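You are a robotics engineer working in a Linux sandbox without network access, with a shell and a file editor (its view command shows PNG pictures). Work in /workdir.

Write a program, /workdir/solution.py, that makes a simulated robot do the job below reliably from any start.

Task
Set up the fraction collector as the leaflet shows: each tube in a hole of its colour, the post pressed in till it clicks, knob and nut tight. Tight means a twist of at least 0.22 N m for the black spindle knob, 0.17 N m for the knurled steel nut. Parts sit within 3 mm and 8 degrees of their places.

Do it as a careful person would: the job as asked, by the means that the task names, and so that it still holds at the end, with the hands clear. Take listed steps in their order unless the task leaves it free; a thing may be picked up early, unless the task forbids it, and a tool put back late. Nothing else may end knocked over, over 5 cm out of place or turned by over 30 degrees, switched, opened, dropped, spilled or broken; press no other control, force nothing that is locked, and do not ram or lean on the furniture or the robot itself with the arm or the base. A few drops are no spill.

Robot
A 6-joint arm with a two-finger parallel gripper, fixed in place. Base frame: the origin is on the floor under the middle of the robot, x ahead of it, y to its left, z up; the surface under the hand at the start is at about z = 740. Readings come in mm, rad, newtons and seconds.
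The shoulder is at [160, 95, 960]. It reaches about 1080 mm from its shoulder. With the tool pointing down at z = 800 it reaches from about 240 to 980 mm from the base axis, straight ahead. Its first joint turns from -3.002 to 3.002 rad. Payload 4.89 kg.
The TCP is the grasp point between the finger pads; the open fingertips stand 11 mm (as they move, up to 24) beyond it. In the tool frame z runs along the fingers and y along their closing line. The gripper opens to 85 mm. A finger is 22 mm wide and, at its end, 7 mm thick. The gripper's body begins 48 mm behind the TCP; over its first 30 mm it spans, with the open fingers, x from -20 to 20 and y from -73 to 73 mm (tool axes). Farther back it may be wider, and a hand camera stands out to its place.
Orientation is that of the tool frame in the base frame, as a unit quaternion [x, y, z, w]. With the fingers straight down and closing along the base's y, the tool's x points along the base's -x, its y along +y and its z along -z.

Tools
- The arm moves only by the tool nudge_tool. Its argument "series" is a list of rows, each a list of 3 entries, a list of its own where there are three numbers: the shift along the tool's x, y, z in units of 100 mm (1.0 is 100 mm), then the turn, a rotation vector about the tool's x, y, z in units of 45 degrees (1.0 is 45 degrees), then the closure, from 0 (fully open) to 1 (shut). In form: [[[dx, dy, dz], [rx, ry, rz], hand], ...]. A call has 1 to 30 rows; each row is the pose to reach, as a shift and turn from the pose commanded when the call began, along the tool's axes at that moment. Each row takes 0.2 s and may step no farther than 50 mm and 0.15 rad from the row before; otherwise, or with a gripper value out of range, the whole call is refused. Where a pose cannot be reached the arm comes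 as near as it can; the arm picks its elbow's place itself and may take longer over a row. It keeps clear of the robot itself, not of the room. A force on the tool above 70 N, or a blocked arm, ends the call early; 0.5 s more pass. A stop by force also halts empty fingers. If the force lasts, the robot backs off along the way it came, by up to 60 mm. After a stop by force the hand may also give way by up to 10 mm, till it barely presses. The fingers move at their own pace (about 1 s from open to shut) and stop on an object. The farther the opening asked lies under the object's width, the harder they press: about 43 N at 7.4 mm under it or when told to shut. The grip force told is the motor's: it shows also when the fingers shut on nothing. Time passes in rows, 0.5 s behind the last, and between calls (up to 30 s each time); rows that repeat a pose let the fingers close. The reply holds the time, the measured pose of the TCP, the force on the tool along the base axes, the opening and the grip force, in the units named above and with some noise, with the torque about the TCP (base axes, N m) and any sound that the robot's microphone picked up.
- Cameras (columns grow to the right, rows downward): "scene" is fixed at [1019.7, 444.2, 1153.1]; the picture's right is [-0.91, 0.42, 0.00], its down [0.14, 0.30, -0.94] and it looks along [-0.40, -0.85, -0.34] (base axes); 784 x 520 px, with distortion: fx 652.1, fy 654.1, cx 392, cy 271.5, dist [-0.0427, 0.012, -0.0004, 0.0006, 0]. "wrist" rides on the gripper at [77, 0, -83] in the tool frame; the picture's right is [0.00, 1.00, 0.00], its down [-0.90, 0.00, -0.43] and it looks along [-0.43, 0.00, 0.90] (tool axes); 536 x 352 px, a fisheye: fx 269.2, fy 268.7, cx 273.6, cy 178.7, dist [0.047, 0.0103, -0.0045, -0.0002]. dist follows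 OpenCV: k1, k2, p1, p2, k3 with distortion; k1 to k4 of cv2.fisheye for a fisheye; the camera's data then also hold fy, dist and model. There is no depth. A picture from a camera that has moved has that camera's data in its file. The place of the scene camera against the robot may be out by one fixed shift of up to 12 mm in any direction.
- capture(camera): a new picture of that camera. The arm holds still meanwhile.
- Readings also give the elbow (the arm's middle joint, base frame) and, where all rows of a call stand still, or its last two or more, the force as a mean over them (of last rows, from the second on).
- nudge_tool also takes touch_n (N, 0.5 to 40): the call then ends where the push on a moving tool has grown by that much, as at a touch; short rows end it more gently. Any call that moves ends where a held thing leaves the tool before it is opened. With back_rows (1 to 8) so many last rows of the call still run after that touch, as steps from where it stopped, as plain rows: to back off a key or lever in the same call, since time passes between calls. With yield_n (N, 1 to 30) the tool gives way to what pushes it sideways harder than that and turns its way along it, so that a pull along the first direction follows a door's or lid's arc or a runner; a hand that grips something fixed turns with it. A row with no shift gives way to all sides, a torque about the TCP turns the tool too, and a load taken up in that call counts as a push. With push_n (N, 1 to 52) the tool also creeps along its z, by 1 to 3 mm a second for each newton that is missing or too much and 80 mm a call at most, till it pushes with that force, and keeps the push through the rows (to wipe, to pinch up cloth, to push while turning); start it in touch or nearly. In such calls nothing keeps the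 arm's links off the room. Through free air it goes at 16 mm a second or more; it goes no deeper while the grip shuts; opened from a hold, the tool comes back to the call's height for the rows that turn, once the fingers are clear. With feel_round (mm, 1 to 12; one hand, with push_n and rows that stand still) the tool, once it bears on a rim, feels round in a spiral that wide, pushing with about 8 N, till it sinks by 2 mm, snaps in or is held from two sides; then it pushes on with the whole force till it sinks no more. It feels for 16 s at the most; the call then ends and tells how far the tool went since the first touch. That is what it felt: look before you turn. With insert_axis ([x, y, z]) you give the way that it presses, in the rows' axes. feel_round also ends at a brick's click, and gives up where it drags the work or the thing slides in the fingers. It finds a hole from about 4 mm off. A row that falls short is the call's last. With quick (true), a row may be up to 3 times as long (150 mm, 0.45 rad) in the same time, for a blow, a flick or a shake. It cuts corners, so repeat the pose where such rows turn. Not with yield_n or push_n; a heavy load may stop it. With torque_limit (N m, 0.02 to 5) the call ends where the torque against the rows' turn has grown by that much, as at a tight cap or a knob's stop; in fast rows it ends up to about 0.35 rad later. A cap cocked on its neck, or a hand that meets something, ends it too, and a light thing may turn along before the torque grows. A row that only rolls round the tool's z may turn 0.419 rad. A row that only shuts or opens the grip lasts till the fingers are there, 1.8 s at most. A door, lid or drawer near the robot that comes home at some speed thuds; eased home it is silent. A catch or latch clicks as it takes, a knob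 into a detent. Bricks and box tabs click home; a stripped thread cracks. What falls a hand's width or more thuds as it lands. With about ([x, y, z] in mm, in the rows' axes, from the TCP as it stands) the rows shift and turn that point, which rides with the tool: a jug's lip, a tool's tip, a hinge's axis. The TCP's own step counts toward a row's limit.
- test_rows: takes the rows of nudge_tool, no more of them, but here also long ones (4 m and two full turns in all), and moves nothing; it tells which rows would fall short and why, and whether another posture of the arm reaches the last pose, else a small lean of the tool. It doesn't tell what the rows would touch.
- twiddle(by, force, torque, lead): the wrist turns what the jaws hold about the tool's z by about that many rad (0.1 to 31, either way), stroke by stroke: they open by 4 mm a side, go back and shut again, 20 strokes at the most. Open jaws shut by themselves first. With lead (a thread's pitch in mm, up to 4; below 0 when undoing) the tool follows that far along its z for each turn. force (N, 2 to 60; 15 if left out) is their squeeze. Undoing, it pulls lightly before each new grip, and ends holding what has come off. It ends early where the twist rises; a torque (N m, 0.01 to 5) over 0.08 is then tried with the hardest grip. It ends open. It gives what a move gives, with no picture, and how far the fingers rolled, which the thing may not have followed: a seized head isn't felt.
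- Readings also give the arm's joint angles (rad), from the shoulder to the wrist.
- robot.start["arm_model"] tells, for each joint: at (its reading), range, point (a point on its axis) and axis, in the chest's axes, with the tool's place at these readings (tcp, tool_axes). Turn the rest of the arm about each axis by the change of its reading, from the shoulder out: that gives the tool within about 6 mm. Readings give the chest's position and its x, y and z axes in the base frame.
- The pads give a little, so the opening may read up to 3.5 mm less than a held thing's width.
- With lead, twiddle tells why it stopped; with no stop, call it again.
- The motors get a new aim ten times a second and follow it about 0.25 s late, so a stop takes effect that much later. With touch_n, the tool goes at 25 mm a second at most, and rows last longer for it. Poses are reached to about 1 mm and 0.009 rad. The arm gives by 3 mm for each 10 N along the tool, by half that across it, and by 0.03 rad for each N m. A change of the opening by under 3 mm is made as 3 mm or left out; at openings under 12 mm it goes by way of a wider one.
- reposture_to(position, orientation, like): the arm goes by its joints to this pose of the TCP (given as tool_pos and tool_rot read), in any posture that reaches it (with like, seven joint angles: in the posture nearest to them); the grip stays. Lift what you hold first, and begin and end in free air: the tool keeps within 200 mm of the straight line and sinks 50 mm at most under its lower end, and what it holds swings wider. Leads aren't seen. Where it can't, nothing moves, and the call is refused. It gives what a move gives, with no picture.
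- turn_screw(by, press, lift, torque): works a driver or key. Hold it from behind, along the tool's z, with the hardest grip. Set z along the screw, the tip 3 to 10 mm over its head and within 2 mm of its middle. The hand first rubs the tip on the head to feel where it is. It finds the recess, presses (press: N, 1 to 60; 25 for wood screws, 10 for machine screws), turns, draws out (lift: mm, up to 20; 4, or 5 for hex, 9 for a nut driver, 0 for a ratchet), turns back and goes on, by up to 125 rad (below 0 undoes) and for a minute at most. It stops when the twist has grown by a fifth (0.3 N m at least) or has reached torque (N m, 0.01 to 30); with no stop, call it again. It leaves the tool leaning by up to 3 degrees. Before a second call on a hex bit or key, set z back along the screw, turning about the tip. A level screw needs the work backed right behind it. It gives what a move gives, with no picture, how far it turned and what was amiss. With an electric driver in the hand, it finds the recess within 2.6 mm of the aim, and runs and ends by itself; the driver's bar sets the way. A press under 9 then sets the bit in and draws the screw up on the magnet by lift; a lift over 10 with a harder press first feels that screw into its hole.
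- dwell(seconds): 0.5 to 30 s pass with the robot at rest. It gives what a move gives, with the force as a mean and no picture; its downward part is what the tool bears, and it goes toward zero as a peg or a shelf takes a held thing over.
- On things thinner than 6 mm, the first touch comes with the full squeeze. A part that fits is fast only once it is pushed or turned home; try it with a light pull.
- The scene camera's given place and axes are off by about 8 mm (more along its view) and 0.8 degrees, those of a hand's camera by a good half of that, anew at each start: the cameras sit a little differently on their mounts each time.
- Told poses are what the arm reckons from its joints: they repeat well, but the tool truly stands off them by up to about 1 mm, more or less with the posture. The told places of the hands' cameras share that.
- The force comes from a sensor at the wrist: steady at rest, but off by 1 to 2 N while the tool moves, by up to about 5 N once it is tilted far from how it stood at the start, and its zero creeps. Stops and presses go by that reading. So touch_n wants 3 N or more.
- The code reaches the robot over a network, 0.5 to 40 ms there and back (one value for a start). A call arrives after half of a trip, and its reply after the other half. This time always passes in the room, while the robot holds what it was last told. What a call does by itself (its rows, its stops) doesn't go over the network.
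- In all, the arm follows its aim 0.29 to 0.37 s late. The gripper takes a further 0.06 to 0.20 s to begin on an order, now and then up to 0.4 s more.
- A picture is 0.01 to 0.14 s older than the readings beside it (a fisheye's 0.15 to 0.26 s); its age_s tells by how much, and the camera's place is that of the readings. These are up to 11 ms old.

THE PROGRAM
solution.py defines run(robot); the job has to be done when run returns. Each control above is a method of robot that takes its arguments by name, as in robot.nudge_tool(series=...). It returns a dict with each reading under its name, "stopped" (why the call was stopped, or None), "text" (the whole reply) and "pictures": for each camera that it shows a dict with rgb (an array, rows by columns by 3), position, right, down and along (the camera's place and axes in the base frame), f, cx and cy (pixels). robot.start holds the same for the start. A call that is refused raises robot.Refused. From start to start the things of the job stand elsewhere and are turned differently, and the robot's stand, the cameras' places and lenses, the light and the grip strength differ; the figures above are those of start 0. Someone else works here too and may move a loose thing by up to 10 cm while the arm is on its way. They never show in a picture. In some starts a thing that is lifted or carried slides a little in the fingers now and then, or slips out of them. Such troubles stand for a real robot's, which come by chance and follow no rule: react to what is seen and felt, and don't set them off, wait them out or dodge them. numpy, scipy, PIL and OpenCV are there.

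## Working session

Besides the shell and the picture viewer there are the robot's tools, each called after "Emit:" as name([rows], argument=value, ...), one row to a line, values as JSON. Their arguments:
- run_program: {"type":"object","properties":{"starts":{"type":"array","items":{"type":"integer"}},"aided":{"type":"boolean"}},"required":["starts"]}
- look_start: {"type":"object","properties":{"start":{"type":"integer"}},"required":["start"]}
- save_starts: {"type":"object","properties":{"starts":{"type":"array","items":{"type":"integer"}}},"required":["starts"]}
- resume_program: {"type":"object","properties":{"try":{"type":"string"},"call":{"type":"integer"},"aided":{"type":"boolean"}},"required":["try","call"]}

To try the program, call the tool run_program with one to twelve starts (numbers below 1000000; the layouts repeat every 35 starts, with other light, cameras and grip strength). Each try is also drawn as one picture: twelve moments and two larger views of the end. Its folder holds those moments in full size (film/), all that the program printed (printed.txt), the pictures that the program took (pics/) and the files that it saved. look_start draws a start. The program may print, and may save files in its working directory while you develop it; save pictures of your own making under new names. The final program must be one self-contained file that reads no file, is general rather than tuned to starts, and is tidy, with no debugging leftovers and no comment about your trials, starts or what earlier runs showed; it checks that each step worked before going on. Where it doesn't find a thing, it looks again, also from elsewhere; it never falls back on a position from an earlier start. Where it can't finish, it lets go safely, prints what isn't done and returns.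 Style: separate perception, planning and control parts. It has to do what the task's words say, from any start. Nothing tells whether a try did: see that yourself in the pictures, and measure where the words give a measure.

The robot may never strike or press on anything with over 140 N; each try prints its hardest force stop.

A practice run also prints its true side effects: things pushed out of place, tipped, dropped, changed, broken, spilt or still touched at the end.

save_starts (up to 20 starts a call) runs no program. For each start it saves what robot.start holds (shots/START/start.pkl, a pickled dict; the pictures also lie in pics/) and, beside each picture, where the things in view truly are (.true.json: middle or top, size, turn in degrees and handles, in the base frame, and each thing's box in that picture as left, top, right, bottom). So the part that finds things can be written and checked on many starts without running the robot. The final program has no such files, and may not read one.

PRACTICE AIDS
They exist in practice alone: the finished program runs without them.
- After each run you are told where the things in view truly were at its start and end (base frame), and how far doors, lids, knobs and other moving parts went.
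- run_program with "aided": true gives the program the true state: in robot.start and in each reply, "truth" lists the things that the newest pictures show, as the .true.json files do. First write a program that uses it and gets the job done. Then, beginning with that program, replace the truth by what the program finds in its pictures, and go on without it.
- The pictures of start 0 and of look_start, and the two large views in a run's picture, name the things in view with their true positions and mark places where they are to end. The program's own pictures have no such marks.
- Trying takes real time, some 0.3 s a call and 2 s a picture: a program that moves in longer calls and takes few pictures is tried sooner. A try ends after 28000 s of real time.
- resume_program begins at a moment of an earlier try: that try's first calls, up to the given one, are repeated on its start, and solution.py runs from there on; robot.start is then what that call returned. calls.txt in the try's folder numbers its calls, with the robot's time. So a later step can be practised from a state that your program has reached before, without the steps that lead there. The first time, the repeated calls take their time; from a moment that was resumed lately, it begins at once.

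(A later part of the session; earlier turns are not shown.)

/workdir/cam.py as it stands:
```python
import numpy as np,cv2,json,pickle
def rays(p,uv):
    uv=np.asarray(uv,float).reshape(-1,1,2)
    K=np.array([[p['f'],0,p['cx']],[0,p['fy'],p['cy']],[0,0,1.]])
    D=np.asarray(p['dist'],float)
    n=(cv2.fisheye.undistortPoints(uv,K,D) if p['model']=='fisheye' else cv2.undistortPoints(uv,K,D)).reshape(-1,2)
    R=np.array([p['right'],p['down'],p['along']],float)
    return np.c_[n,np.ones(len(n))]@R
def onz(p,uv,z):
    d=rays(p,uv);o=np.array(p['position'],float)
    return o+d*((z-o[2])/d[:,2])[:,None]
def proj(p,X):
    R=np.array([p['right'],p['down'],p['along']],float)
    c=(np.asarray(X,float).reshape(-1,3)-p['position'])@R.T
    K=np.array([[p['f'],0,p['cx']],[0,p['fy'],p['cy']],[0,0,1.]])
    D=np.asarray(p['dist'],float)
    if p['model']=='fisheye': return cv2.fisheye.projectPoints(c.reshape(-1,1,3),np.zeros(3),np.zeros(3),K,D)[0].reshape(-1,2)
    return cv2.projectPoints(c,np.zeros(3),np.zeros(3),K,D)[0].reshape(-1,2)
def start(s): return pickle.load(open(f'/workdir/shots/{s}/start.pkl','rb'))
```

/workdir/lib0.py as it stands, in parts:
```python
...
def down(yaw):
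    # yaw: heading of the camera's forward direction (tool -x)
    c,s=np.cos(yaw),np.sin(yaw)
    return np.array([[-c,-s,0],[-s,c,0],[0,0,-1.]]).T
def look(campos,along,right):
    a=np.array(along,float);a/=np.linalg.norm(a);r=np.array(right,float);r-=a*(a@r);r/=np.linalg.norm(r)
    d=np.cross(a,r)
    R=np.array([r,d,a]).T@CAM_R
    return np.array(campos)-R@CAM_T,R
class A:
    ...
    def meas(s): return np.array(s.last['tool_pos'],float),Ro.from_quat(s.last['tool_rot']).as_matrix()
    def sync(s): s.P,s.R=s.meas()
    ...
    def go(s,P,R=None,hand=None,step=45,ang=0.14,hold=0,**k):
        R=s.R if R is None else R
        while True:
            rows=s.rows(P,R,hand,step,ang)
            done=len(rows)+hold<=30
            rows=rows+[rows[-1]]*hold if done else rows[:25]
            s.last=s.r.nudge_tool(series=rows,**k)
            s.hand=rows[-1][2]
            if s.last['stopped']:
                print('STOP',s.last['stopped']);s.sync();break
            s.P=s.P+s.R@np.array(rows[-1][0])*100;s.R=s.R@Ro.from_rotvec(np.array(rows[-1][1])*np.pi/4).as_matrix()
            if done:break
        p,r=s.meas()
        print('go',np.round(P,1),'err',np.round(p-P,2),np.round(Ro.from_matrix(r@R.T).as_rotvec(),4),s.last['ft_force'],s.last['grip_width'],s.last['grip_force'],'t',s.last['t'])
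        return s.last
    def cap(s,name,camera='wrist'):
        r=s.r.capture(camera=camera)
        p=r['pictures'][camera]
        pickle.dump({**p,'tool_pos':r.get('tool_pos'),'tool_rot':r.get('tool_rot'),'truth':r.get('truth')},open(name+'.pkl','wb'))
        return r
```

View /workdir/pics/a.png

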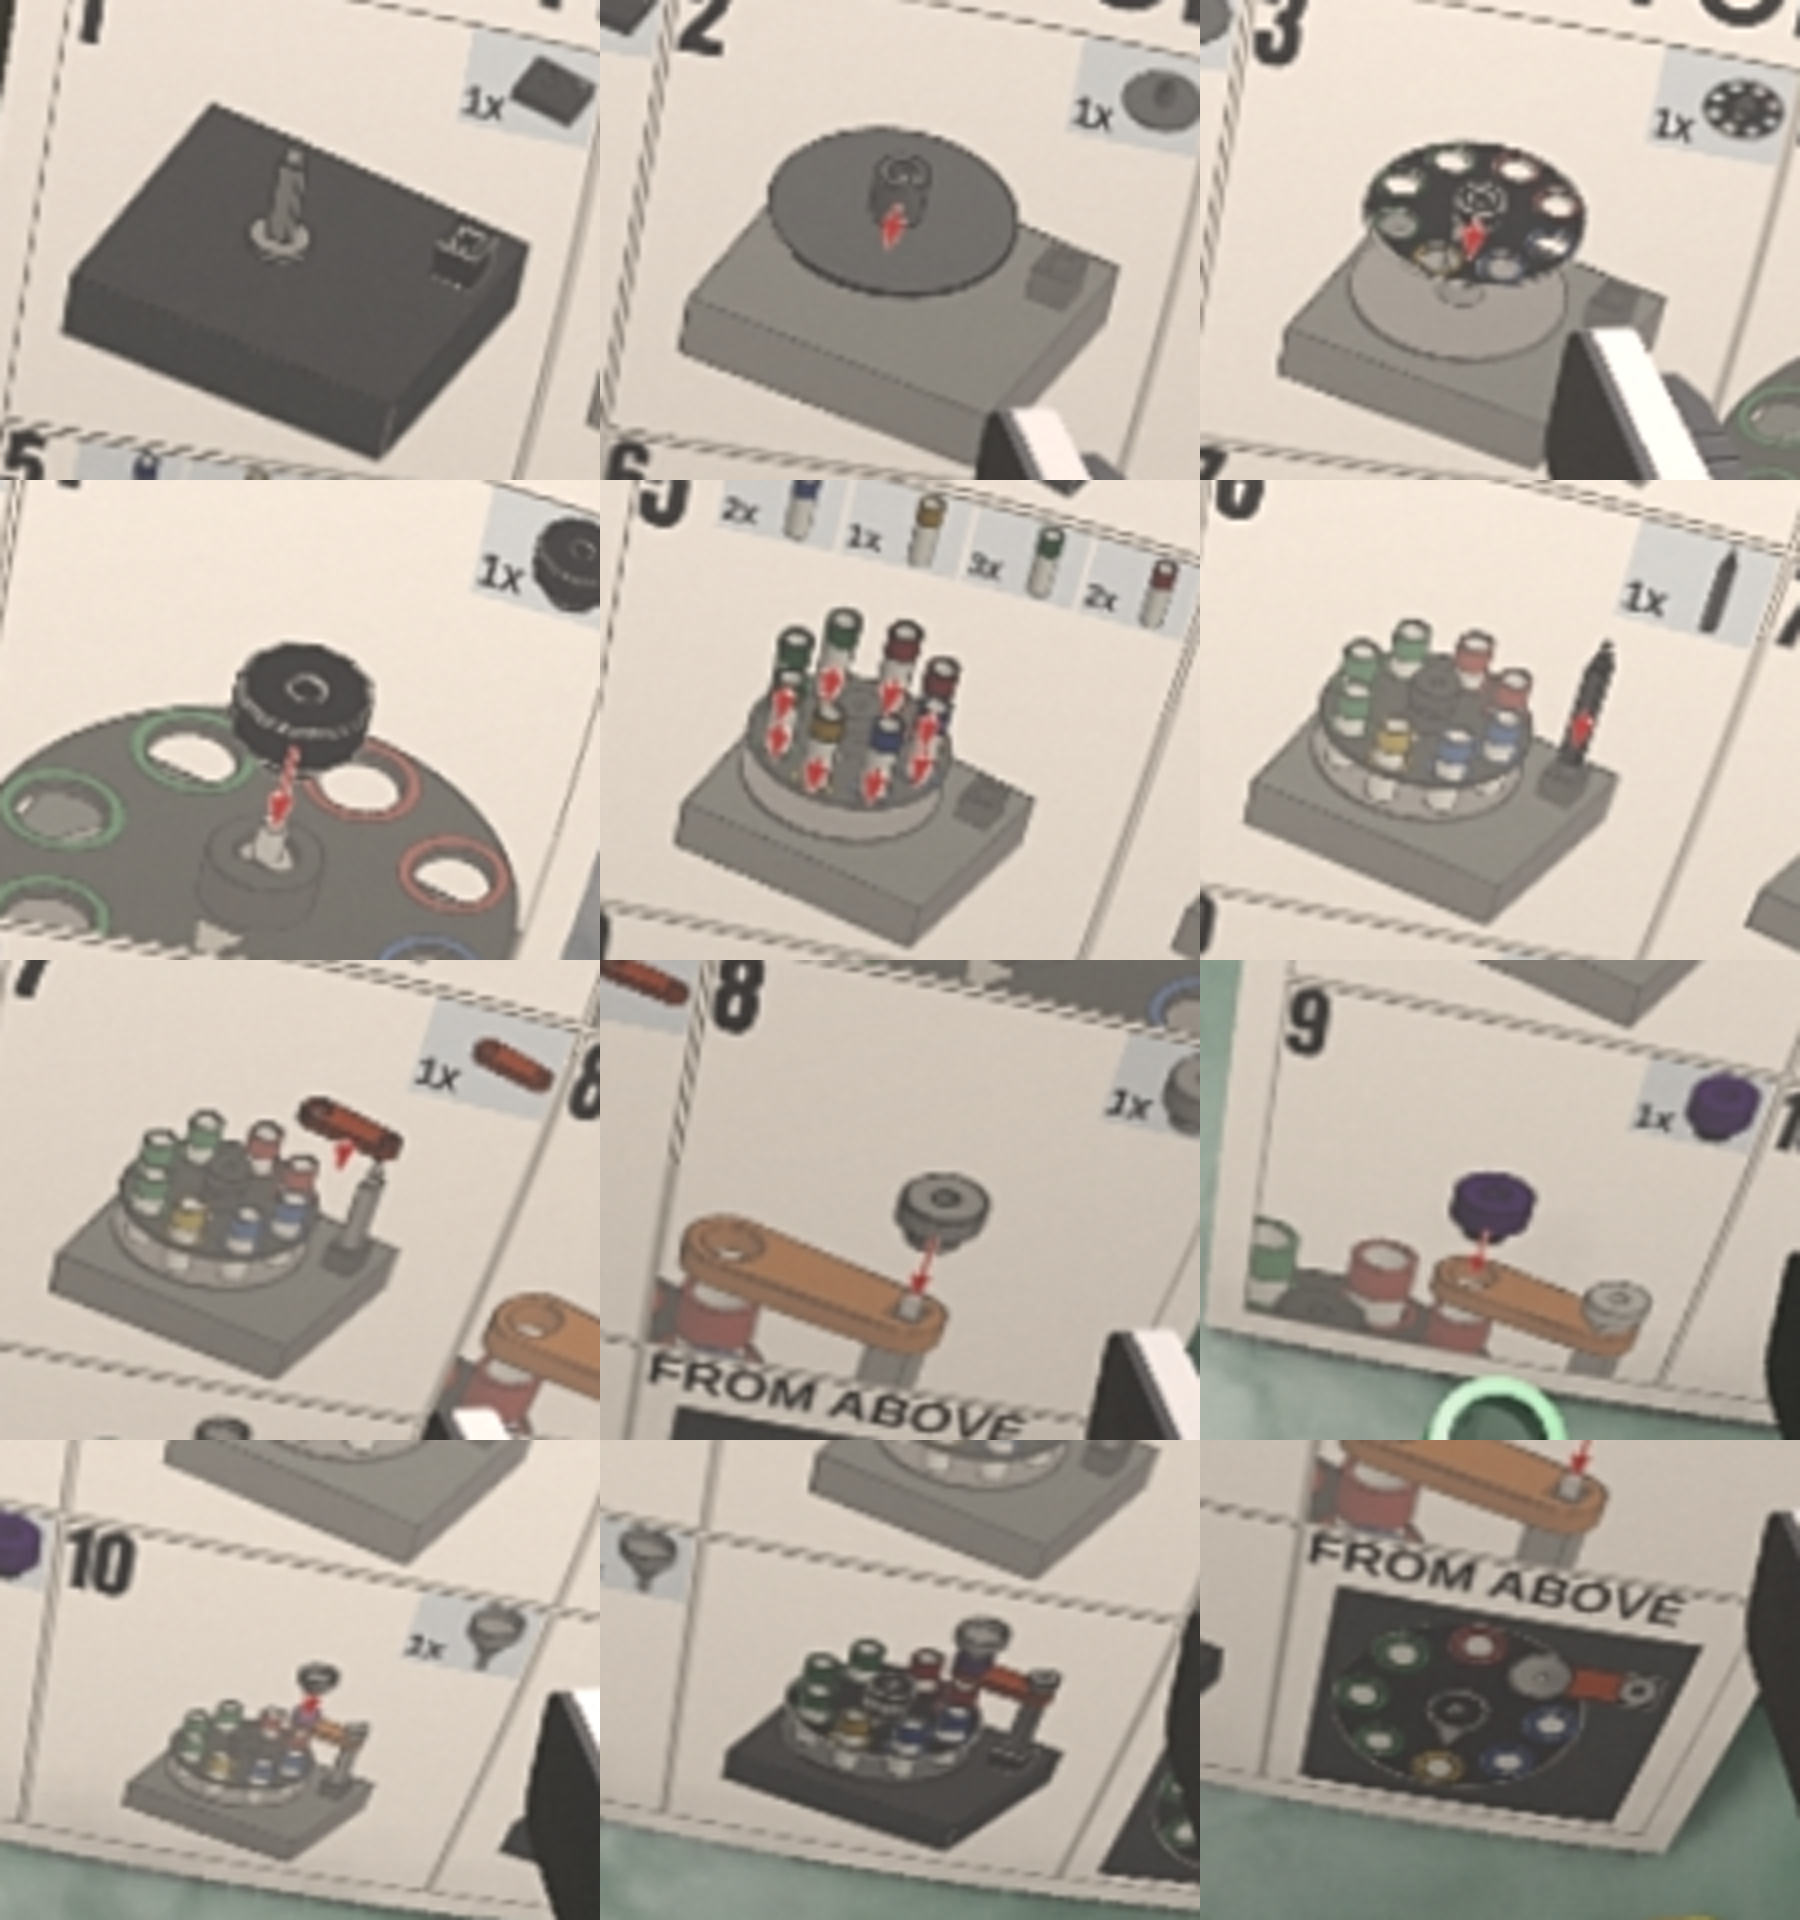

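```bash
cd /workdir; python3 - <<'E'
s=open('lib0.py').read()
s=s.replace("""        p,r=s.meas()
        print('go'""","""        p,r=s.meas()
        if 'short' in s.last['text'] or np.linalg.norm(p-P)>3: print(s.last['text']); s.sync()
        print('go'""")
open('lib0.py','w').write(s)
E
cat lib0.py > solution.py; cat >> solution.py <<'E'
def run(robot):
    a=A(robot)
    up=np.array([0,0,1.])
    T={'spindle':(640,-399,864,120),'socket':(625,-510,810,135),'turntable':(793,-239,776,135),'disc':(396,-592,760,135),'arm':(391,-395,752,130),'nut':(619,-173,755,130),'counter':(750,-92,765,130),'cup':(639,17,791,130),'post':(909,-180,860,125),'tube':(502,-272,810,125)}
    for n,(x,y,z,D) in T.items():
        yaw=np.arctan2(y,x)
        f=np.array([np.cos(yaw),np.sin(yaw),0]);rt=np.array([np.sin(yaw),-np.cos(yaw),0])
        c=np.array([x,y,z])
        a.go([a.P[0],a.P[1],max(a.P[2],960)])
        for i,(ang) in enumerate((0,25,50)):
            d=-up*np.cos(np.radians(ang))+f*np.sin(np.radians(ang))
            P,R=look(c-d*(D+(0,5,20)[i]),d,rt)
            if i==0: a.go([P[0],P[1],960],R)
            if ang==50 and n in('socket','turntable','disc'): P,R=look(c-d*(D+70),d,rt)
            a.go(P,R,hold=2)
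            a.cap(f'{n}_{ang}')
    a.go([a.P[0],a.P[1],1000],down(yaw))
E
```

```text
(no output)
```

Emit:
run_program(starts=[0], aided=true)

```text
start 0: the program ran to its end; ended at 49 s after 81 calls; force stops 0; side effects: none; picture: runs/005_start0/film.png
truly, at the start (base frame, mm): collector drive middle [655.0, -414.0, 802.0], turned -135.0 degrees; silver turntable middle [793.0, -239.0, 758.0], turned -138.0 degrees; black tube disc middle [396.0, -592.0, 750.0], turned -36.0 degrees; red collection tube middle [1013.0, -346.0, 775.0], turned -49.0 degrees; red collection tube middle [502.0, -272.0, 775.0], turned 9.0 degrees; green collection tube middle [1006.0, -200.0, 775.0], turned 166.0 degrees; green collection tube middle [492.0, -466.0, 775.0], turned 161.0 degrees; green collection tube middle [850.0, -426.0, 775.0], turned 140.0 degrees; yellow collection tube middle [604.0, -666.0, 775.0], turned 21.0 degrees; blue collection tube middle [863.0, -41.0, 775.0], turned -175.0 degrees; blue collection tube middle [561.0, -311.0, 775.0], turned 165.0 degrees; orange drip arm middle [391.0, -395.0, 746.0], turned 22.0 degrees; purple drop counter middle [750.0, -92.0, 752.0], turned -115.0 degrees; steel drip cup middle [639.0, 17.0, 765.0], turned -89.0 degrees; black spindle knob middle [789.0, -475.0, 751.0], turned -127.0 degrees; square post middle [909.0, -180.0, 802.0], turned -135.0 degrees
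truly, at the end (base frame, mm): collector drive middle [655.0, -414.0, 802.0], turned -135.0 degrees; silver turntable middle [793.0, -239.0, 758.0], turned -138.0 degrees; black tube disc middle [396.0, -592.0, 750.0], turned -36.0 degrees; red collection tube middle [1013.0, -346.0, 775.0], turned -49.0 degrees; red collection tube middle [502.0, -272.0, 775.0], turned 9.0 degrees; green collection tube middle [1006.0, -200.0, 775.0], turned 166.0 degrees; green collection tube middle [492.0, -466.0, 775.0], turned 161.0 degrees; green collection tube middle [850.0, -426.0, 775.0], turned 140.0 degrees; yellow collection tube middle [604.0, -666.0, 775.0], turned 21.0 degrees; blue collection tube middle [863.0, -41.0, 775.0], turned -175.0 degrees; blue collection tube middle [561.0, -311.0, 775.0], turned 165.0 degrees; orange drip arm middle [391.0, -395.0, 746.0], turned 22.0 degrees; purple drop counter middle [750.0, -92.0, 752.0], turned -115.0 degrees; steel drip cup middle [639.0, 17.0, 765.0], turned -89.0 degrees; black spindle knob middle [789.0, -475.0, 751.0], turned -127.0 degrees; square post middle [909.0, -180.0, 802.0], turned -135.0 degrees
arm can: row 1 (row 1: joint 6 at its end (1 is at the shoulder); short by 32.0 mm and 0.052 rad)
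joints allow a turn about the tool's z of: [6.109, 0.0]
chest position: [0.2, -0.0, 960.1]
chest axes: [[1.0, 0.0, -0.0001], [0.0, 1.0, 0.0], [0.0001, 0.0, 1.0]]
go [ 472.1 -255.8  960. ] err [228.01  65.89   0.8 ] [-0.0985 -0.3853 -0.045 ] [-2.2, -1.2, -1.7] 85.2 0.1 t 41.2
t: 42.0
tool_pos: [685.4, -192.5, 951.5]
tool_rot: [0.881, -0.264, 0.389, 0.059]
ft_force: [-2.0, -1.4, -1.7]
wrist_torque: [0.01, -0.43, 0.27]
grip_width: 85.2
grip_force: 0.0
joint angles: [-0.527, 0.37, 0.0, 2.112, 3.288, 1.51, -3.06]
elbow: [196.0, -70.9, 1356.1]
out of reach, approached as far as the arm can: row 1 (row 1: joint 6 at its end (1 is at the shoulder); short by 21.0 mm and 0.035 rad)
joints allow a turn about the tool's z of: [6.109, 0.0]
chest position: [0.1, -0.0, 960.1]
chest axes: [[1.0, 0.0, 0.0], [0.0, 1.0, 0.0], [0.0, 0.0, 1.0]]
go [ 472.1 -255.8  827. ] err [213.31  63.29 124.49] [-0.0912 -0.363  -0.0604] [-2.0, -1.4, -1.7] 85.2 0.0 t 42.0
t: 42.8
tool_pos: [677.5, -193.3, 945.2]
tool_rot: [0.88, -0.268, 0.388, 0.061]
ft_force: [-2.0, -1.2, -1.3]
wrist_torque: [0.02, -0.39, 0.26]
grip_width: 85.2
grip_force: 0.3
joint angles: [-0.534, 0.37, 0.0, 2.136, 3.314, 1.511, -3.058]
elbow: [195.8, -72.1, 1356.1]
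out of reach, approached as far as the arm can: row 1 (row 1: joint 6 at its end (1 is at the shoulder); short by 34.0 mm and 0.017 rad)
joints allow a turn about the tool's z of: [6.109, 0.0]
chest position: [0.1, -0.0, 960.1]
chest axes: [[1.0, 0.0, 0.0], [0.0, 1.0, 0.0], [0.0, 0.0, 1.0]]
go [ 466.7 -252.9  815.6] err [210.79  59.58 129.63] [ 0.1256  0.0163 -0.048 ] [-2.0, -1.2, -1.3] 85.2 0.3 t 42.8
t: 43.6
tool_pos: [667.5, -194.9, 938.6]
tool_rot: [0.873, -0.271, 0.4, 0.064]
ft_force: [-2.2, -1.9, -1.2]
wrist_torque: [0.07, -0.41, 0.33]
grip_width: 85.2
grip_force: 0.1
joint angles: [-0.546, 0.382, 0.0, 2.176, 3.391, 1.508, -3.06]
elbow: [198.9, -76.0, 1353.9]
out of reach, approached as far as the arm can: row 1 (row 1: joint 6 at its end (1 is at the shoulder); short by 33.0 mm and 0.07 rad)
joints allow a turn about the tool's z of: [6.109, 0.0]
chest position: [0.1, -0.0, 960.1]
chest axes: [[1.0, 0.0, 0.0], [0.0, 1.0, 0.0], [0.0, 0.0, 1.0]]
go [ 457.8 -248.1  807.7] err [209.66  53.17 130.87] [ 0.3331  0.3682 -0.0322] [-2.2, -1.9, -1.2] 85.2 0.1 t 43.6
go [ 667.5 -194.9 1000. ] err [0.4 0.5 0.5] [-0.0019  0.0005  0.0013] [-0.8, 0.0, -0.4] 85.2 0.1 t 48.6
```

```bash
cd /workdir; grep -n -E "^go|out of reach|joint angles" runs/005_start0/printed.txt | cut -c1-200; python3 -c "
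import pickle,cv2,numpy as np,glob
N=['spindle','socket','turntable','disc','arm','nut','counter','cup']
L=lambda n,a:pickle.load(open(f'runs/005_start0/{n}_{a}.pkl','rb'))['rgb'][:,:,::-1]
cv2.imwrite('pics/a.png',np.vstack([np.hstack([L(n,a) for a in (0,25,50)]) for n in N[:4]]))
cv2.imwrite('pics/b.png',np.vstack([np.hstack([L(n,a) for a in (0,25,50)]) for n in N[4:]]))
"
```

```text
1:go [ 441.3 -208.8 1053.2] err [-0.1 -0.1  0. ] [-0.    -0.    -0.002] [-0.1, 0.0, 0.1] 85.2 0.0 t 0.8
9:joint angles: [-0.82, 0.26, 0.0, 1.901, 2.576, 1.532, -3.063]
11:out of reach, approached as far as the arm can: row 17 (row 17: joint 6 at its end (1 is at the shoulder); short by 5.0 mm and 0.052 rad)
15:go [ 611.1 -381.   960. ] err [-20.83  22.2   11.3 ] [ 0.07   -0.0186 -0.3195] [-1.5, -0.3, 0.0] 85.2 0.0 t 4.8
23:joint angles: [-0.82, 0.265, 0.0, 1.901, 2.581, 1.532, -3.061]
25:out of reach, approached as far as the arm can: row 1 (row 1: joint 6 at its end (1 is at the shoulder); short by 31.0 mm and 0.105 rad)
29:go [ 611.1 -381.   876. ] err [-19.93  21.8   93.39] [ 0.0714 -0.021  -0.3189] [-1.9, -0.5, 0.1] 85.2 0.1 t 5.6
37:joint angles: [-0.815, 0.274, 0.0, 1.915, 2.623, 1.536, -3.058]
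39:out of reach, approached as far as the arm can: row 1 (row 1: joint 6 at its end (1 is at the shoulder); short by 22.0 mm and 0.122 rad)
43:go [ 607.7 -378.9  865. ] err [-14.03  19.88  99.96] [ 0.3452  0.2942 -0.2986] [-1.3, -0.5, -0.5] 85.2 0.1 t 6.4
51:joint angles: [-0.815, 0.286, 0.0, 1.965, 2.751, 1.529, -3.065]
53:out of reach, approached as far as the arm can: row 1 (row 1: joint 6 at its end (1 is at the shoulder); short by 8.0 mm and 0.07 rad)
57:go [ 600.6 -374.5  858.5] err [-5.03 15.66 98.58] [ 0.5875  0.5768 -0.2598] [-1.3, -1.2, -0.4] 85.2 0.0 t 7.2
58:go [ 595.6 -358.8  960. ] err [0.1 0.2 0.2] [0. 0. 0.] [-1.6, 0.1, -0.4] 85.2 0.0 t 8.0
66:joint angles: [-0.815, 0.286, 0.0, 1.955, 2.74, 1.532, -3.056]
68:out of reach, approached as far as the arm can: row 1 (row 1: joint 6 at its end (1 is at the shoulder); short by 40.0 mm and 0.07 rad)
72:go [ 598.6 -488.5  960. ] err [ -1.94 127.09   0.2 ] [ 0.0135 -0.0905 -0.1911] [-1.1, -0.1, -0.9] 85.2 0.1 t 8.8
80:joint angles: [-0.82, 0.309, 0.0, 1.943, 2.744, 1.534, -3.063]
82:out of reach, approached as far as the arm can: row 1 (row 1: joint 6 at its end (1 is at the shoulder); short by 34.0 mm and 0.052 rad)
86:go [ 598.6 -488.5  837. ] err [ -0.34 120.49 115.29] [ 0.0184 -0.0815 -0.189 ] [-1.4, -0.2, -0.4] 85.2 0.0 t 9.6
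94:joint angles: [-0.826, 0.33, 0.0, 1.957, 2.806, 1.534, -3.058]
96:out of reach, approached as far as the arm can: row 1 (row 1: joint 6 at its end (1 is at the shoulder); short by 33.0 mm and 0.087 rad)
100:go [ 590.6 -482.   824.6] err [  8.67 108.55 120.06] [ 0.3067  0.2063 -0.1805] [-1.2, 0.0, -0.1] 85.2 0.0 t 10.4
108:joint angles: [-0.827, 0.34, 0.0, 1.979, 2.871, 1.538, -3.063]
110:out of reach, approached as far as the arm can: row 1 (row 1: joint 6 at its end (1 is at the shoulder); short by 18.0 mm and 0.105 rad)
114:go [ 550.5 -449.2  846.3] err [47.72 73.49 93.5 ] [ 0.5867  0.4992 -0.1569] [-1.4, -0.6, -0.7] 85.2 0.1 t 11.2
115:go [ 598.2 -375.7  960. ] err [ 0.  -0.1  0.4] [0. 0. 0.] [-1.6, -0.6, -1.1] 85.2 0.1 t 12.1
123:joint angles: [-0.806, 0.312, 0.0, 1.95, 2.813, 1.541, -3.061]
125:out of reach, approached as far as the arm can: row 1 (row 1: joint 6 at its end (1 is at the shoulder); short by 31.0 mm and 0.105 rad)
129:go [ 760.4 -229.2  960. ] err [-152.43 -138.52    0.5 ] [-0.     -0.126  -0.5709] [-1.8, -0.8, -0.4] 85.2 0.0 t 12.8
137:joint angles: [-0.775, 0.344, 0.0, 1.943, 2.827, 1.546, -3.056]
139:out of reach, approached as far as the arm can: row 1 (row 1: joint 6 at its end (1 is at the shoulder); short by 20.0 mm and 0.07 rad)
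143:go [ 760.4 -229.2  803. ] err [-138.13 -125.22  144.19] [ 0.0038 -0.1177 -0.5438] [-1.3, -0.2, -0.9] 85.2 0.0 t 13.7
151:joint angles: [-0.747, 0.375, 0.0, 1.96, 2.906, 1.546, -3.056]
153:out of reach, approached as far as the arm can: row 1 (row 1: joint 6 at its end (1 is at the shoulder); short by 18.0 mm and 0.07 rad)
157:go [ 750.5 -226.2  790.6] err [-116.22 -115.6   144.06] [ 0.2219  0.2333 -0.4984] [-1.3, -0.7, -0.9] 85.2 0.2 t 14.5
165:joint angles: [-0.73, 0.407, 0.0, 2.012, 3.061, 1.527, -3.061]
167:out of reach, approached as far as the arm can: row 1 (row 1: joint 6 at its end (1 is at the shoulder); short by 8.0 mm and 0.052 rad)
171:go [ 700.9 -211.2  812.3] err [ -58.51 -116.16  110.5 ] [ 0.4148  0.5459 -0.4296] [-2.0, -0.6, -0.3] 85.2 0.0 t 15.3
172:go [ 642.4 -327.4  960. ] err [-1.1 -0.1  0.1] [0. 0. 0.] [-1.9, -0.7, -1.1] 85.2 0.0 t 16.1
180:joint angles: [-0.764, 0.323, 0.0, 1.995, 2.948, 1.52, -3.06]
182:out of reach, approached as far as the arm can: row 1 (row 1: joint 6 at its end (1 is at the shoulder); short by 25.0 mm and 0.017 rad)
186:go [ 377.1 -563.7  960. ] err [ 2.5021e+02  2.2302e+02 -2.0000e-01] [-0.0845 -0.1839  0.1721] [-1.3, -0.5, -0.5] 85.2 0.1 t 16.9
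194:joint angles: [-0.789, 0.328, 0.0, 2.014, 2.964, 1.524, -3.061]
196:out of reach, approached as far as the arm can: row 1 (row 1: joint 6 at its end (1 is at the shoulder); short by 23.0 mm and 0.017 rad)
200:go [ 377.1 -563.7  787. ] err [237.41 212.32 163.39] [-0.0846 -0.1746  0.1446] [-1.1, -0.2, 0.1] 85.2 0.0 t 17.7
208:joint angles: [-0.81, 0.342, 0.0, 2.04, 3.014, 1.531, -3.06]
210:out of reach, approached as far as the arm can: row 1 (row 1: joint 6 at its end (1 is at the shoulder); short by 22.0 mm and 0.017 rad)
214:go [ 371.3 -555.1  774.6] err [231.77 194.23 165.16] [0.2489 0.0882 0.139 ] [-1.1, -0.2, -1.1] 85.2 0.0 t 18.5
222:joint angles: [-0.833, 0.354, 0.0, 2.087, 3.114, 1.534, -3.058]
224:out of reach, approached as far as the arm can: row 1 (row 1: joint 6 at its end (1 is at the shoulder); short by 23.0 mm and 0.052 rad)
228:go [ 342.5 -512.1  796.3] err [246.08 143.35 135.3 ] [0.5647 0.3271 0.1269] [-0.8, -0.2, -0.7] 85.2 0.0 t 19.3
229:go [ 588.6 -368.7  960. ] err [ 0.  -0.1 -0.1] [-0.0033 -0.0026 -0.0002] [-1.5, -0.6, -0.9] 85.2 0.1 t 20.1
237:joint angles: [-0.841, 0.281, 0.0, 2.086, 3.033, 1.538, -3.061]
239:out of reach, approached as far as the arm can: row 1 (row 1: joint 6 at its end (1 is at the shoulder); short by 35.0 mm and 0.052 rad)
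243:go [ 367.1 -370.8  960. ] err [212.43   3.12  -0.4 ] [-0.1139 -0.2051 -0.1033] [-1.5, -1.4, -0.9] 85.2 0.1 t 20.9
251:joint angles: [-0.85, 0.279, 0.0, 2.103, 3.037, 1.532, -3.058]
253:out of reach, approached as far as the arm can: row 1 (row 1: joint 6 at its end (1 is at the shoulder); short by 31.0 mm and 0.035 rad)
257:go [ 367.1 -370.8  774. ] err [205.53   3.92 179.19] [-0.1031 -0.199  -0.1101] [-0.6, -0.6, -0.6] 85.2 0.0 t 21.7
265:joint angles: [-0.859, 0.283, 0.0, 2.131, 3.077, 1.531, -3.056]
267:out of reach, approached as far as the arm can: row 1 (row 1: joint 6 at its end (1 is at the shoulder); short by 31.0 mm and 0.035 rad)
271:go [ 361.3 -365.   762.1] err [203.92  -1.03 183.89] [ 0.2205  0.0837 -0.1012] [-1.2, -1.0, -0.6] 85.2 0.1 t 22.5
279:joint angles: [-0.866, 0.293, 0.0, 2.166, 3.145, 1.527, -3.063]
281:out of reach, approached as far as the arm can: row 1 (row 1: joint 6 at its end (1 is at the shoulder); short by 32.0 mm and 0.07 rad)
285:go [ 353.  -356.6  752.9] err [206.33  -7.61 186.55] [ 0.5246  0.359  -0.0797] [-1.3, -0.1, -0.9] 85.2 0.1 t 23.4
286:go [ 559.3 -364.2  960. ] err [-0.1  0.  -0.1] [0. 0. 0.] [-1.8, -0.6, -0.8] 85.2 0.0 t 24.2
294:joint angles: [-0.845, 0.241, 0.0, 2.15, 3.067, 1.538, -3.06]
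296:out of reach, approached as far as the arm can: row 1 (row 1: joint 6 at its end (1 is at the shoulder); short by 29.0 mm and 0.122 rad)
300:go [ 586.2 -163.8  960. ] err [ -23.14 -189.26   -0.2 ] [-0.0632 -0.2394 -0.6221] [-1.4, -1.0, -0.1] 85.2 0.1 t 24.9
308:joint angles: [-0.829, 0.248, 0.0, 2.162, 3.077, 1.545, -3.056]
310:out of reach, approached as far as the arm can: row 1 (row 1: joint 6 at its end (1 is at the shoulder); short by 32.0 mm and 0.105 rad)
314:go [ 586.2 -163.8  777. ] err [ -21.34 -179.76  175.19] [-0.0593 -0.2304 -0.6145] [-2.0, -0.8, -0.4] 85.2 0.0 t 25.8
322:joint angles: [-0.82, 0.258, 0.0, 2.183, 3.119, 1.536, -3.06]
324:out of reach, approached as far as the arm can: row 1 (row 1: joint 6 at its end (1 is at the shoulder); short by 32.0 mm and 0.087 rad)
328:go [ 578.3 -161.6  765.1] err [ -11.71 -172.87  179.79] [ 0.1779  0.1337 -0.5804] [-2.0, -1.0, 0.3] 85.2 0.1 t 26.6
336:joint angles: [-0.813, 0.281, 0.0, 2.217, 3.201, 1.522, -3.061]
338:out of reach, approached as far as the arm can: row 1 (row 1: joint 6 at its end (1 is at the shoulder); short by 24.0 mm and 0.087 rad)
342:go [ 566.9 -158.5  755.9] err [   1.46 -166.85  179.15] [ 0.4035  0.4812 -0.5246] [-1.8, -0.8, -0.3] 85.2 0.1 t 27.4
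343:go [ 568.4 -325.3  960. ] err [-0.7  0.1  0.3] [0. 0. 0.] [-1.5, -0.4, -0.6] 85.2 0.0 t 28.2
351:joint angles: [-0.785, 0.223, 0.0, 2.192, 3.114, 1.536, -3.061]
353:out of reach, approached as far as the arm can: row 1 (row 1: joint 6 at its end (1 is at the shoulder); short by 27.0 mm and 0.087 rad)
357:go [716.2 -87.9 960. ] err [-1.4123e+02 -2.2644e+02  2.0000e-01] [-0.0487 -0.2645 -0.7116] [-1.6, -1.3, -0.4] 85.2 0.1 t 29.0
365:joint angles: [-0.75, 0.248, 0.0, 2.194, 3.131, 1.545, -3.056]
367:out of reach, approached as far as the arm can: row 1 (row 1: joint 6 at its end (1 is at the shoulder); short by 18.0 mm and 0.07 rad)
371:go [716.2 -87.9 787. ] err [-130.73 -211.04  162.59] [-0.0436 -0.2578 -0.6839] [-2.4, -0.5, -0.8] 85.2 0.0 t 29.8
379:joint angles: [-0.721, 0.279, 0.0, 2.206, 3.183, 1.538, -3.061]
381:out of reach, approached as far as the arm can: row 1 (row 1: joint 6 at its end (1 is at the shoulder); short by 20.0 mm and 0.07 rad)
385:go [708.1 -86.9 775.1] err [-112.36 -195.14  162.29] [ 0.1508  0.1342 -0.6315] [-1.9, -1.0, -0.9] 85.2 0.0 t 30.7
393:joint angles: [-0.686, 0.349, 0.0, 2.246, 3.362, 1.518, -3.058]
395:out of reach, approached as far as the arm can: row 1 (row 1: joint 6 at its end (1 is at the shoulder); short by 8.0 mm and 0.035 rad)
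399:go [696.3 -85.4 765.9] err [ -88.05 -173.78  153.05] [ 0.3135  0.4734 -0.5453] [-3.1, -1.6, -1.1] 85.2 0.1 t 31.5
400:go [ 608.3 -259.2  960. ] err [-1.2  0.3  0.4] [ 0.0004 -0.0041  0.0011] [-2.4, -0.4, -1.8] 85.2 0.0 t 32.3
408:joint angles: [-0.672, 0.239, 0.0, 2.231, 3.231, 1.517, -3.061]
410:out of reach, approached as far as the arm can: row 1 (row 1: joint 6 at its end (1 is at the shoulder); short by 28.0 mm and 0.105 rad)
414:go [605.   16.1 960. ] err [ 3.910e+00 -2.643e+02  2.000e-01] [-0.0146 -0.3367 -0.7265] [-2.0, -1.8, -1.1] 85.2 0.0 t 33.1
422:joint angles: [-0.653, 0.243, 0.0, 2.238, 3.229, 1.522, -3.058]
424:out of reach, approached as far as the arm can: row 1 (row 1: joint 6 at its end (1 is at the shoulder); short by 31.0 mm and 0.105 rad)
428:go [605.   16.1 813. ] err [   4.71 -253.2   141.59] [-0.0106 -0.3226 -0.7167] [-2.7, -1.6, -1.1] 85.2 0.1 t 34.0
436:joint angles: [-0.641, 0.25, 0.0, 2.257, 3.264, 1.517, -3.061]
438:out of reach, approached as far as the arm can: row 1 (row 1: joint 6 at its end (1 is at the shoulder); short by 31.0 mm and 0.087 rad)
442:go [596.8  15.9 801.1] err [  12.93 -242.68  148.09] [ 0.1319  0.0905 -0.6829] [-2.3, -1.3, -1.3] 85.2 0.1 t 34.8
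450:joint angles: [-0.618, 0.281, 0.0, 2.3, 3.374, 1.51, -3.058]
452:out of reach, approached as far as the arm can: row 1 (row 1: joint 6 at its end (1 is at the shoulder); short by 19.0 mm and 0.07 rad)
456:go [585.   15.6 791.9] err [  24.63 -223.76  146.15] [ 0.2551  0.4789 -0.6161] [-2.8, -1.7, -1.6] 85.2 0.2 t 35.6
457:go [ 609.6 -208.2  960. ] err [-0.2  0.2 -0.4] [ 0.0033  0.0017 -0.0005] [-1.5, -0.9, -1.8] 85.2 0.1 t 36.4
465:joint angles: [-0.586, 0.255, 0.0, 2.218, 3.239, 1.517, -3.058]
467:out of reach, approached as far as the arm can: row 1 (row 1: joint 6 at its end (1 is at the shoulder); short by 21.0 mm and 0.052 rad)
471:go [ 875.6 -173.4  960. ] err [-242.73  -30.31   -0.5 ] [-0.0362 -0.3361 -0.4245] [-2.9, -0.8, -1.8] 85.2 0.1 t 37.2
479:joint angles: [-0.559, 0.295, 0.0, 2.159, 3.196, 1.52, -3.06]
481:out of reach, approached as far as the arm can: row 1 (row 1: joint 6 at its end (1 is at the shoulder); short by 20.0 mm and 0.052 rad)
485:go [ 875.6 -173.4  877. ] err [-221.63  -25.51   76.39] [-0.0267 -0.3113 -0.3987] [-2.3, -0.9, -1.3] 85.2 0.1 t 38.0
493:joint angles: [-0.525, 0.37, 0.0, 2.103, 3.232, 1.531, -3.06]
495:out of reach, approached as far as the arm can: row 1 (row 1: joint 6 at its end (1 is at the shoulder); short by 9.0 mm and 0.035 rad)
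499:go [ 869.6 -172.2  865.6] err [-187.43  -21.6    76.73] [ 0.1269  0.0827 -0.3534] [-2.4, -0.9, -1.3] 85.2 0.0 t 38.8
507:joint angles: [-0.497, 0.471, 0.0, 2.073, 3.393, 1.525, -3.056]
509:out of reach, approached as far as the arm can: row 1 (row 1: joint 6 at its end (1 is at the shoulder); short by 9.0 mm and 0.052 rad)
513:go [ 859.7 -170.2  857.7] err [-150.03  -17.86   71.27] [ 0.252   0.4088 -0.2967] [-2.9, -0.9, -1.5] 85.2 0.1 t 39.6
514:go [ 709.7 -188.1  960. ] err [-0.1  0.1  0.1] [ 0.0018 -0.0005  0.0008] [-2.6, -1.7, -2.0] 85.2 0.1 t 40.4
522:joint angles: [-0.515, 0.382, 0.0, 2.079, 3.292, 1.506, -3.061]
524:out of reach, approached as far as the arm can: row 1 (row 1: joint 6 at its end (1 is at the shoulder); short by 32.0 mm and 0.052 rad)
528:go [ 472.1 -255.8  960. ] err [228.01  65.89   0.8 ] [-0.0985 -0.3853 -0.045 ] [-2.2, -1.2, -1.7] 85.2 0.1 t 41.2
536:joint angles: [-0.527, 0.37, 0.0, 2.112, 3.288, 1.51, -3.06]
538:out of reach, approached as far as the arm can: row 1 (row 1: joint 6 at its end (1 is at the shoulder); short by 21.0 mm and 0.035 rad)
542:go [ 472.1 -255.8  827. ] err [213.31  63.29 124.49] [-0.0912 -0.363  -0.0604] [-2.0, -1.4, -1.7] 85.2 0.0 t 42.0
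550:joint angles: [-0.534, 0.37, 0.0, 2.136, 3.314, 1.511, -3.058]
552:out of reach, approached as far as the arm can: row 1 (row 1: joint 6 at its end (1 is at the shoulder); short by 34.0 mm and 0.017 rad)
556:go [ 466.7 -252.9  815.6] err [210.79  59.58 129.63] [ 0.1256  0.0163 -0.048 ] [-2.0, -1.2, -1.3] 85.2 0.3 t 42.8
564:joint angles: [-0.546, 0.382, 0.0, 2.176, 3.391, 1.508, -3.06]
566:out of reach, approached as far as the arm can: row 1 (row 1: joint 6 at its end (1 is at the shoulder); short by 33.0 mm and 0.07 rad)
570:go [ 457.8 -248.1  807.7] err [209.66  53.17 130.87] [ 0.3331  0.3682 -0.0322] [-2.2, -1.9, -1.2] 85.2 0.1 t 43.6
571:go [ 667.5 -194.9 1000. ] err [0.4 0.5 0.5] [-0.0019  0.0005  0.0013] [-0.8, 0.0, -0.4] 85.2 0.1 t 48.6
```

View /workdir/pics/a.png

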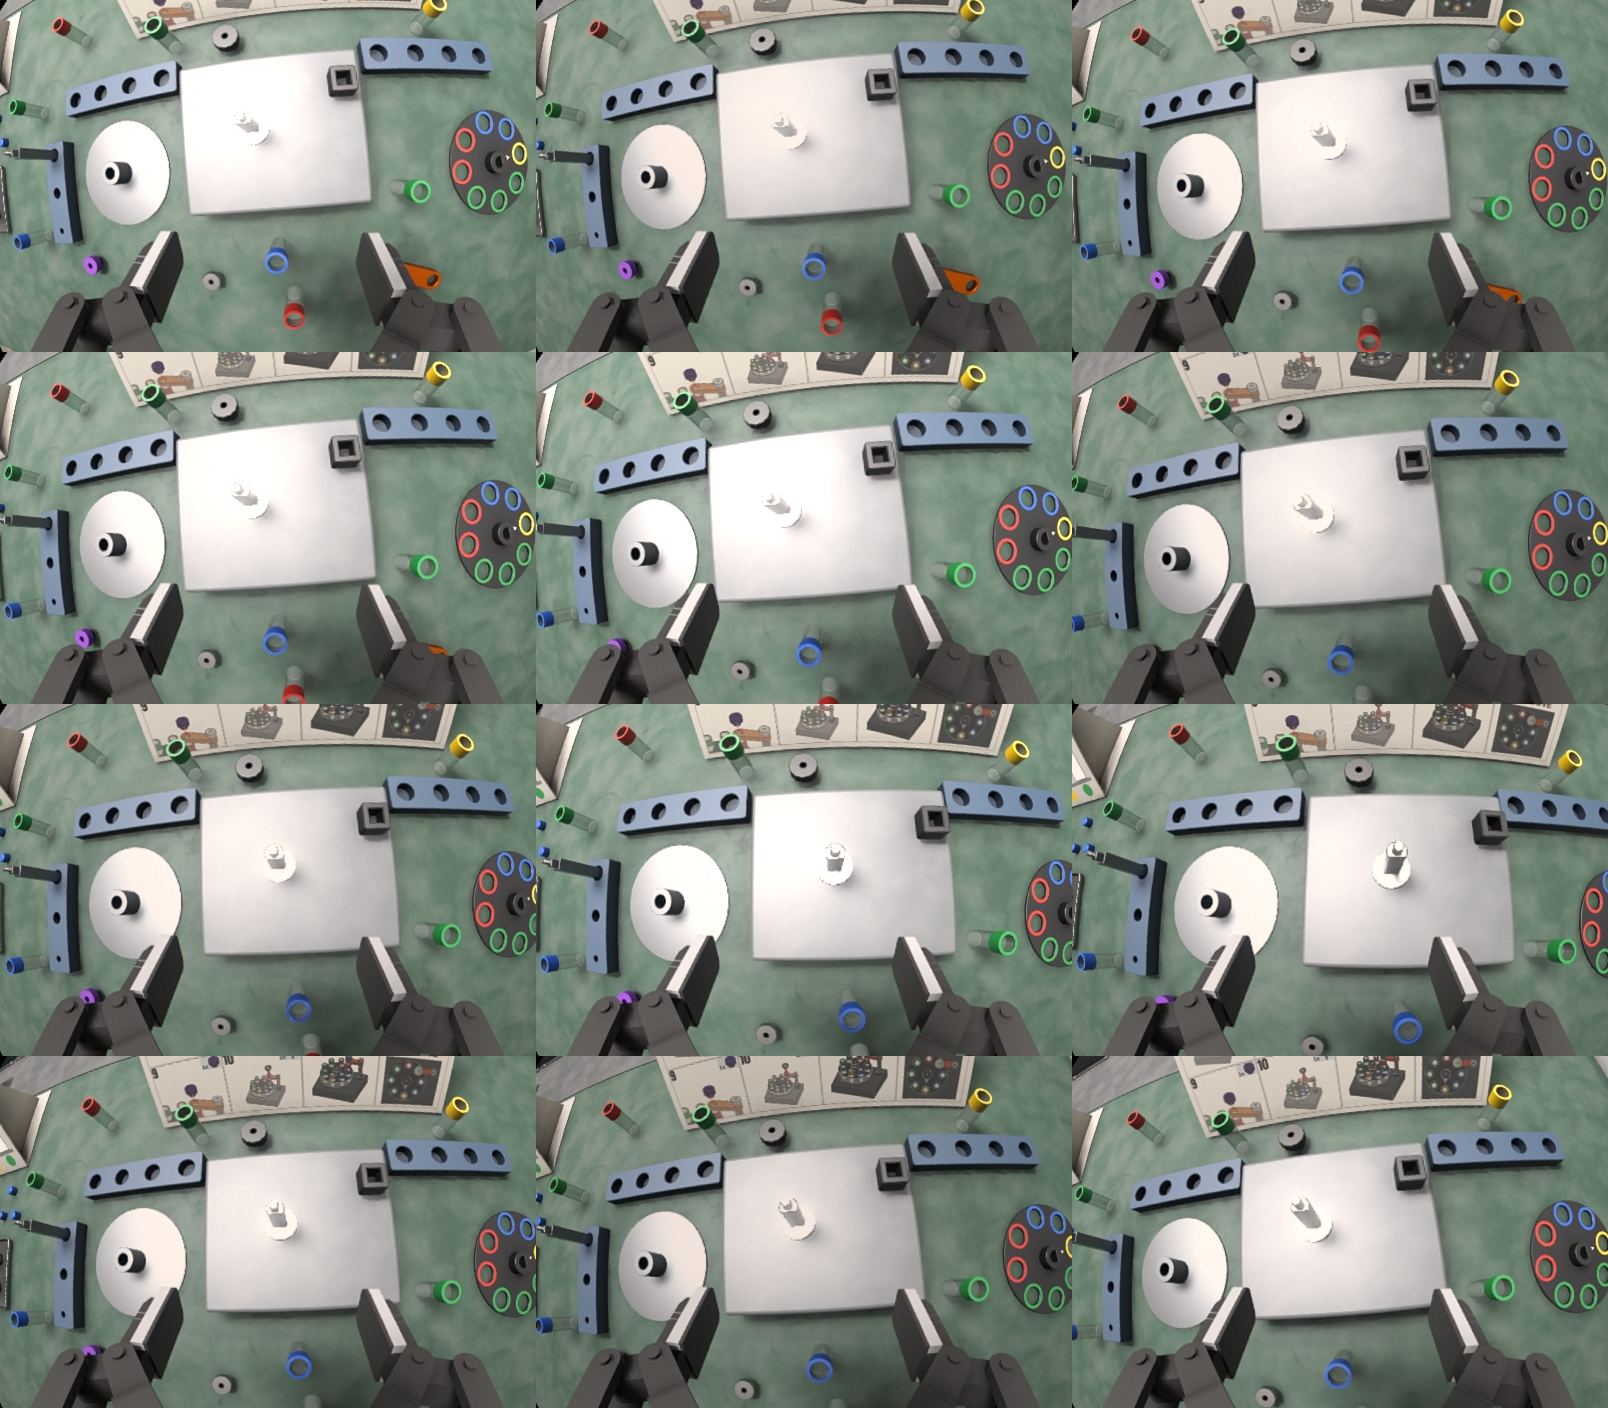

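```bash
cd /workdir; python3 - <<'E'
s=open('lib0.py').read()
s=s.replace("print(s.last['text']); s.sync()","print([l for l in s.last['text'].split('\\n') if 'short' in l]); s.sync()")
s=s.replace("        print('go',","        if getattr(s,'v',0): print('go',")
open('lib0.py','w').write(s)
E
cat lib0.py > solution.py; cat >> solution.py <<'E'
def run(robot):
    a=A(robot)
    up=np.array([0,0,1.])
    T={'spindle':(640,-399,864,120),'socket':(635,-517,810,135),'turntable':(793,-239,776,135),'disc':(396,-592,760,135),'arm':(391,-395,752,130),'nut':(619,-173,755,130),'counter':(750,-92,765,130),'cup':(639,17,791,130),'post':(909,-180,860,125),'tube':(502,-272,810,125)}
    for n,(x,y,z,D) in T.items():
        yaw=np.arctan2(y,x)
        f=np.array([np.cos(yaw),np.sin(yaw),0]);rt=np.array([np.sin(yaw),-np.cos(yaw),0])
        c=np.array([x,y,z])
        a.go([a.P[0],a.P[1],max(a.P[2],960)])
        for i,(ang) in enumerate((0,25,50)):
            d=-up*np.cos(np.radians(ang))+f*np.sin(np.radians(ang))
            P,R=look(c-d*(D+(10,10,30)[i]),d,-rt)
            if i==0: a.go([P[0],P[1],960],R)
            if ang==50 and n in('socket','turntable','disc','arm','nut','counter'): P,R=look(c-d*(D+60),d,-rt)
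            a.go(P,R,hold=2)
            a.cap(f'{n}_{ang}')
    a.go([a.P[0],a.P[1],1000],down(yaw))
E
python3 - <<'E'
import sys;sys.path.insert(0,'/workdir')
from lib0 import *
up=np.array([0,0,1.]);f=np.array([1.,0,0]);rt=np.array([0,-1.,0])
for ang,D in((0,140),(25,140),(50,160),(50,190)):
    d=-up*np.cos(np.radians(ang))+f*np.sin(np.radians(ang))
    P,R=look(-d*D,d,-rt);print(ang,P.round(),R[:,2].round(2),(-d*D).round())
E
```

```text
0 [34. -0. 32.] [-0.43  0.   -0.9 ] [ -0.  -0. 140.]
25 [17. -0. 43.] [-0.01  0.   -1.  ] [-59.  -0. 127.]
50 [-18.  -0.  59.] [ 0.42  0.   -0.91] [-123.   -0.  103.]
50 [-41.  -0.  79.] [ 0.42  0.   -0.91] [-146.   -0.  122.]
```

Emit:
run_program(starts=[0])

```text
start 0: the program ran to its end; ended at 89 s after 81 calls; force stops 0; side effects: none; picture: runs/006_start0/film.png
truly, at the start (base frame, mm): collector drive middle [655.0, -414.0, 802.0], turned -135.0 degrees; silver turntable middle [793.0, -239.0, 758.0], turned -138.0 degrees; black tube disc middle [396.0, -592.0, 750.0], turned -36.0 degrees; red collection tube middle [1013.0, -346.0, 775.0], turned -49.0 degrees; red collection tube middle [502.0, -272.0, 775.0], turned 9.0 degrees; green collection tube middle [1006.0, -200.0, 775.0], turned 166.0 degrees; green collection tube middle [492.0, -466.0, 775.0], turned 161.0 degrees; green collection tube middle [850.0, -426.0, 775.0], turned 140.0 degrees; yellow collection tube middle [604.0, -666.0, 775.0], turned 21.0 degrees; blue collection tube middle [863.0, -41.0, 775.0], turned -175.0 degrees; blue collection tube middle [561.0, -311.0, 775.0], turned 165.0 degrees; orange drip arm middle [391.0, -395.0, 746.0], turned 22.0 degrees; purple drop counter middle [750.0, -92.0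, 752.0], turned -115.0 degrees; steel drip cup middle [639.0, 17.0, 765.0], turned -89.0 degrees; black spindle knob middle [789.0, -475.0, 751.0], turned -127.0 degrees; square post middle [909.0, -180.0, 802.0], turned -135.0 degrees
truly, at the end (base frame, mm): collector drive middle [655.0, -414.0, 802.0], turned -135.0 degrees; silver turntable middle [793.0, -239.0, 758.0], turned -138.0 degrees; black tube disc middle [396.0, -592.0, 750.0], turned -36.0 degrees; red collection tube middle [1013.0, -346.0, 775.0], turned -49.0 degrees; red collection tube middle [502.0, -272.0, 775.0], turned 9.0 degrees; green collection tube middle [1006.0, -200.0, 775.0], turned 166.0 degrees; green collection tube middle [492.0, -466.0, 775.0], turned 161.0 degrees; green collection tube middle [850.0, -426.0, 775.0], turned 140.0 degrees; yellow collection tube middle [604.0, -666.0, 775.0], turned 21.0 degrees; blue collection tube middle [863.0, -41.0, 775.0], turned -175.0 degrees; blue collection tube middle [561.0, -311.0, 775.0], turned 165.0 degrees; orange drip arm middle [391.0, -395.0, 746.0], turned 22.0 degrees; purple drop counter middle [750.0, -92.0, 752.0], turned -115.0 degrees; steel drip cup middle [639.0, 17.0, 765.0], turned -89.0 degrees; black spindle knob middle [789.0, -475.0, 751.0], turned -127.0 degrees; square post middle [909.0, -180.0, 802.0], turned -135.0 degrees
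['out of reach, approached as far as the arm can: row 7 (row 7: the arm is stretched; short by 16.0 mm and 0.087 rad)']
['out of reach, approached as far as the arm can: row 3 (row 3: joint 3 at its end (1 is at the shoulder); short by 28.0 mm and 0.035 rad)']
['out of reach, approached as far as the arm can: row 8 (row 8: joint 3 at its end (1 is at the shoulder); short by 30.0 mm and 0.087 rad)']
['out of reach, approached as far as the arm can: row 8 (row 8: joint 3 at its end (1 is at the shoulder); short by 43.0 mm and 0.105 rad)']
['out of reach, approached as far as the arm can: row 1 (row 1: joint 3 at its end (1 is at the shoulder); short by 36.0 mm and 0.07 rad)']
```

```bash
cd /workdir; cat > v1.py <<'E'
import pickle,cv2,numpy as np,glob
from cam import *
T={'spindle':(640,-399,850,120),'socket':(635,-517,810,135),'turntable':(793,-239,776,135),'disc':(396,-592,760,135),'arm':(391,-395,752,130),'nut':(619,-173,750,130),'counter':(750,-92,755,130),'cup':(639,17,771,130),'post':(909,-180,850,125),'tube':(502,-272,790,125)}
def L(n,a):
    p=pickle.load(open(f'runs/006_start0/{n}_{a}.pkl','rb'))
    u,v=proj(p,T[n][:3])[0]
    h=75 if n in('arm','disc') else 55
    im=cv2.getRectSubPix(p['rgb'][:,:,::-1].copy(),(2*h,2*h),(u,v))
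    return cv2.resize(im[::-1,::-1],(330,330),interpolation=cv2.INTER_CUBIC)
N=list(T)
cv2.imwrite('pics/a.png',np.vstack([np.hstack([L(n,a) for n in N[i:i+2] for a in (0,25,50)]) for i in range(0,10,2)]))
E
python3 v1.py
```

```text
(no output)
```

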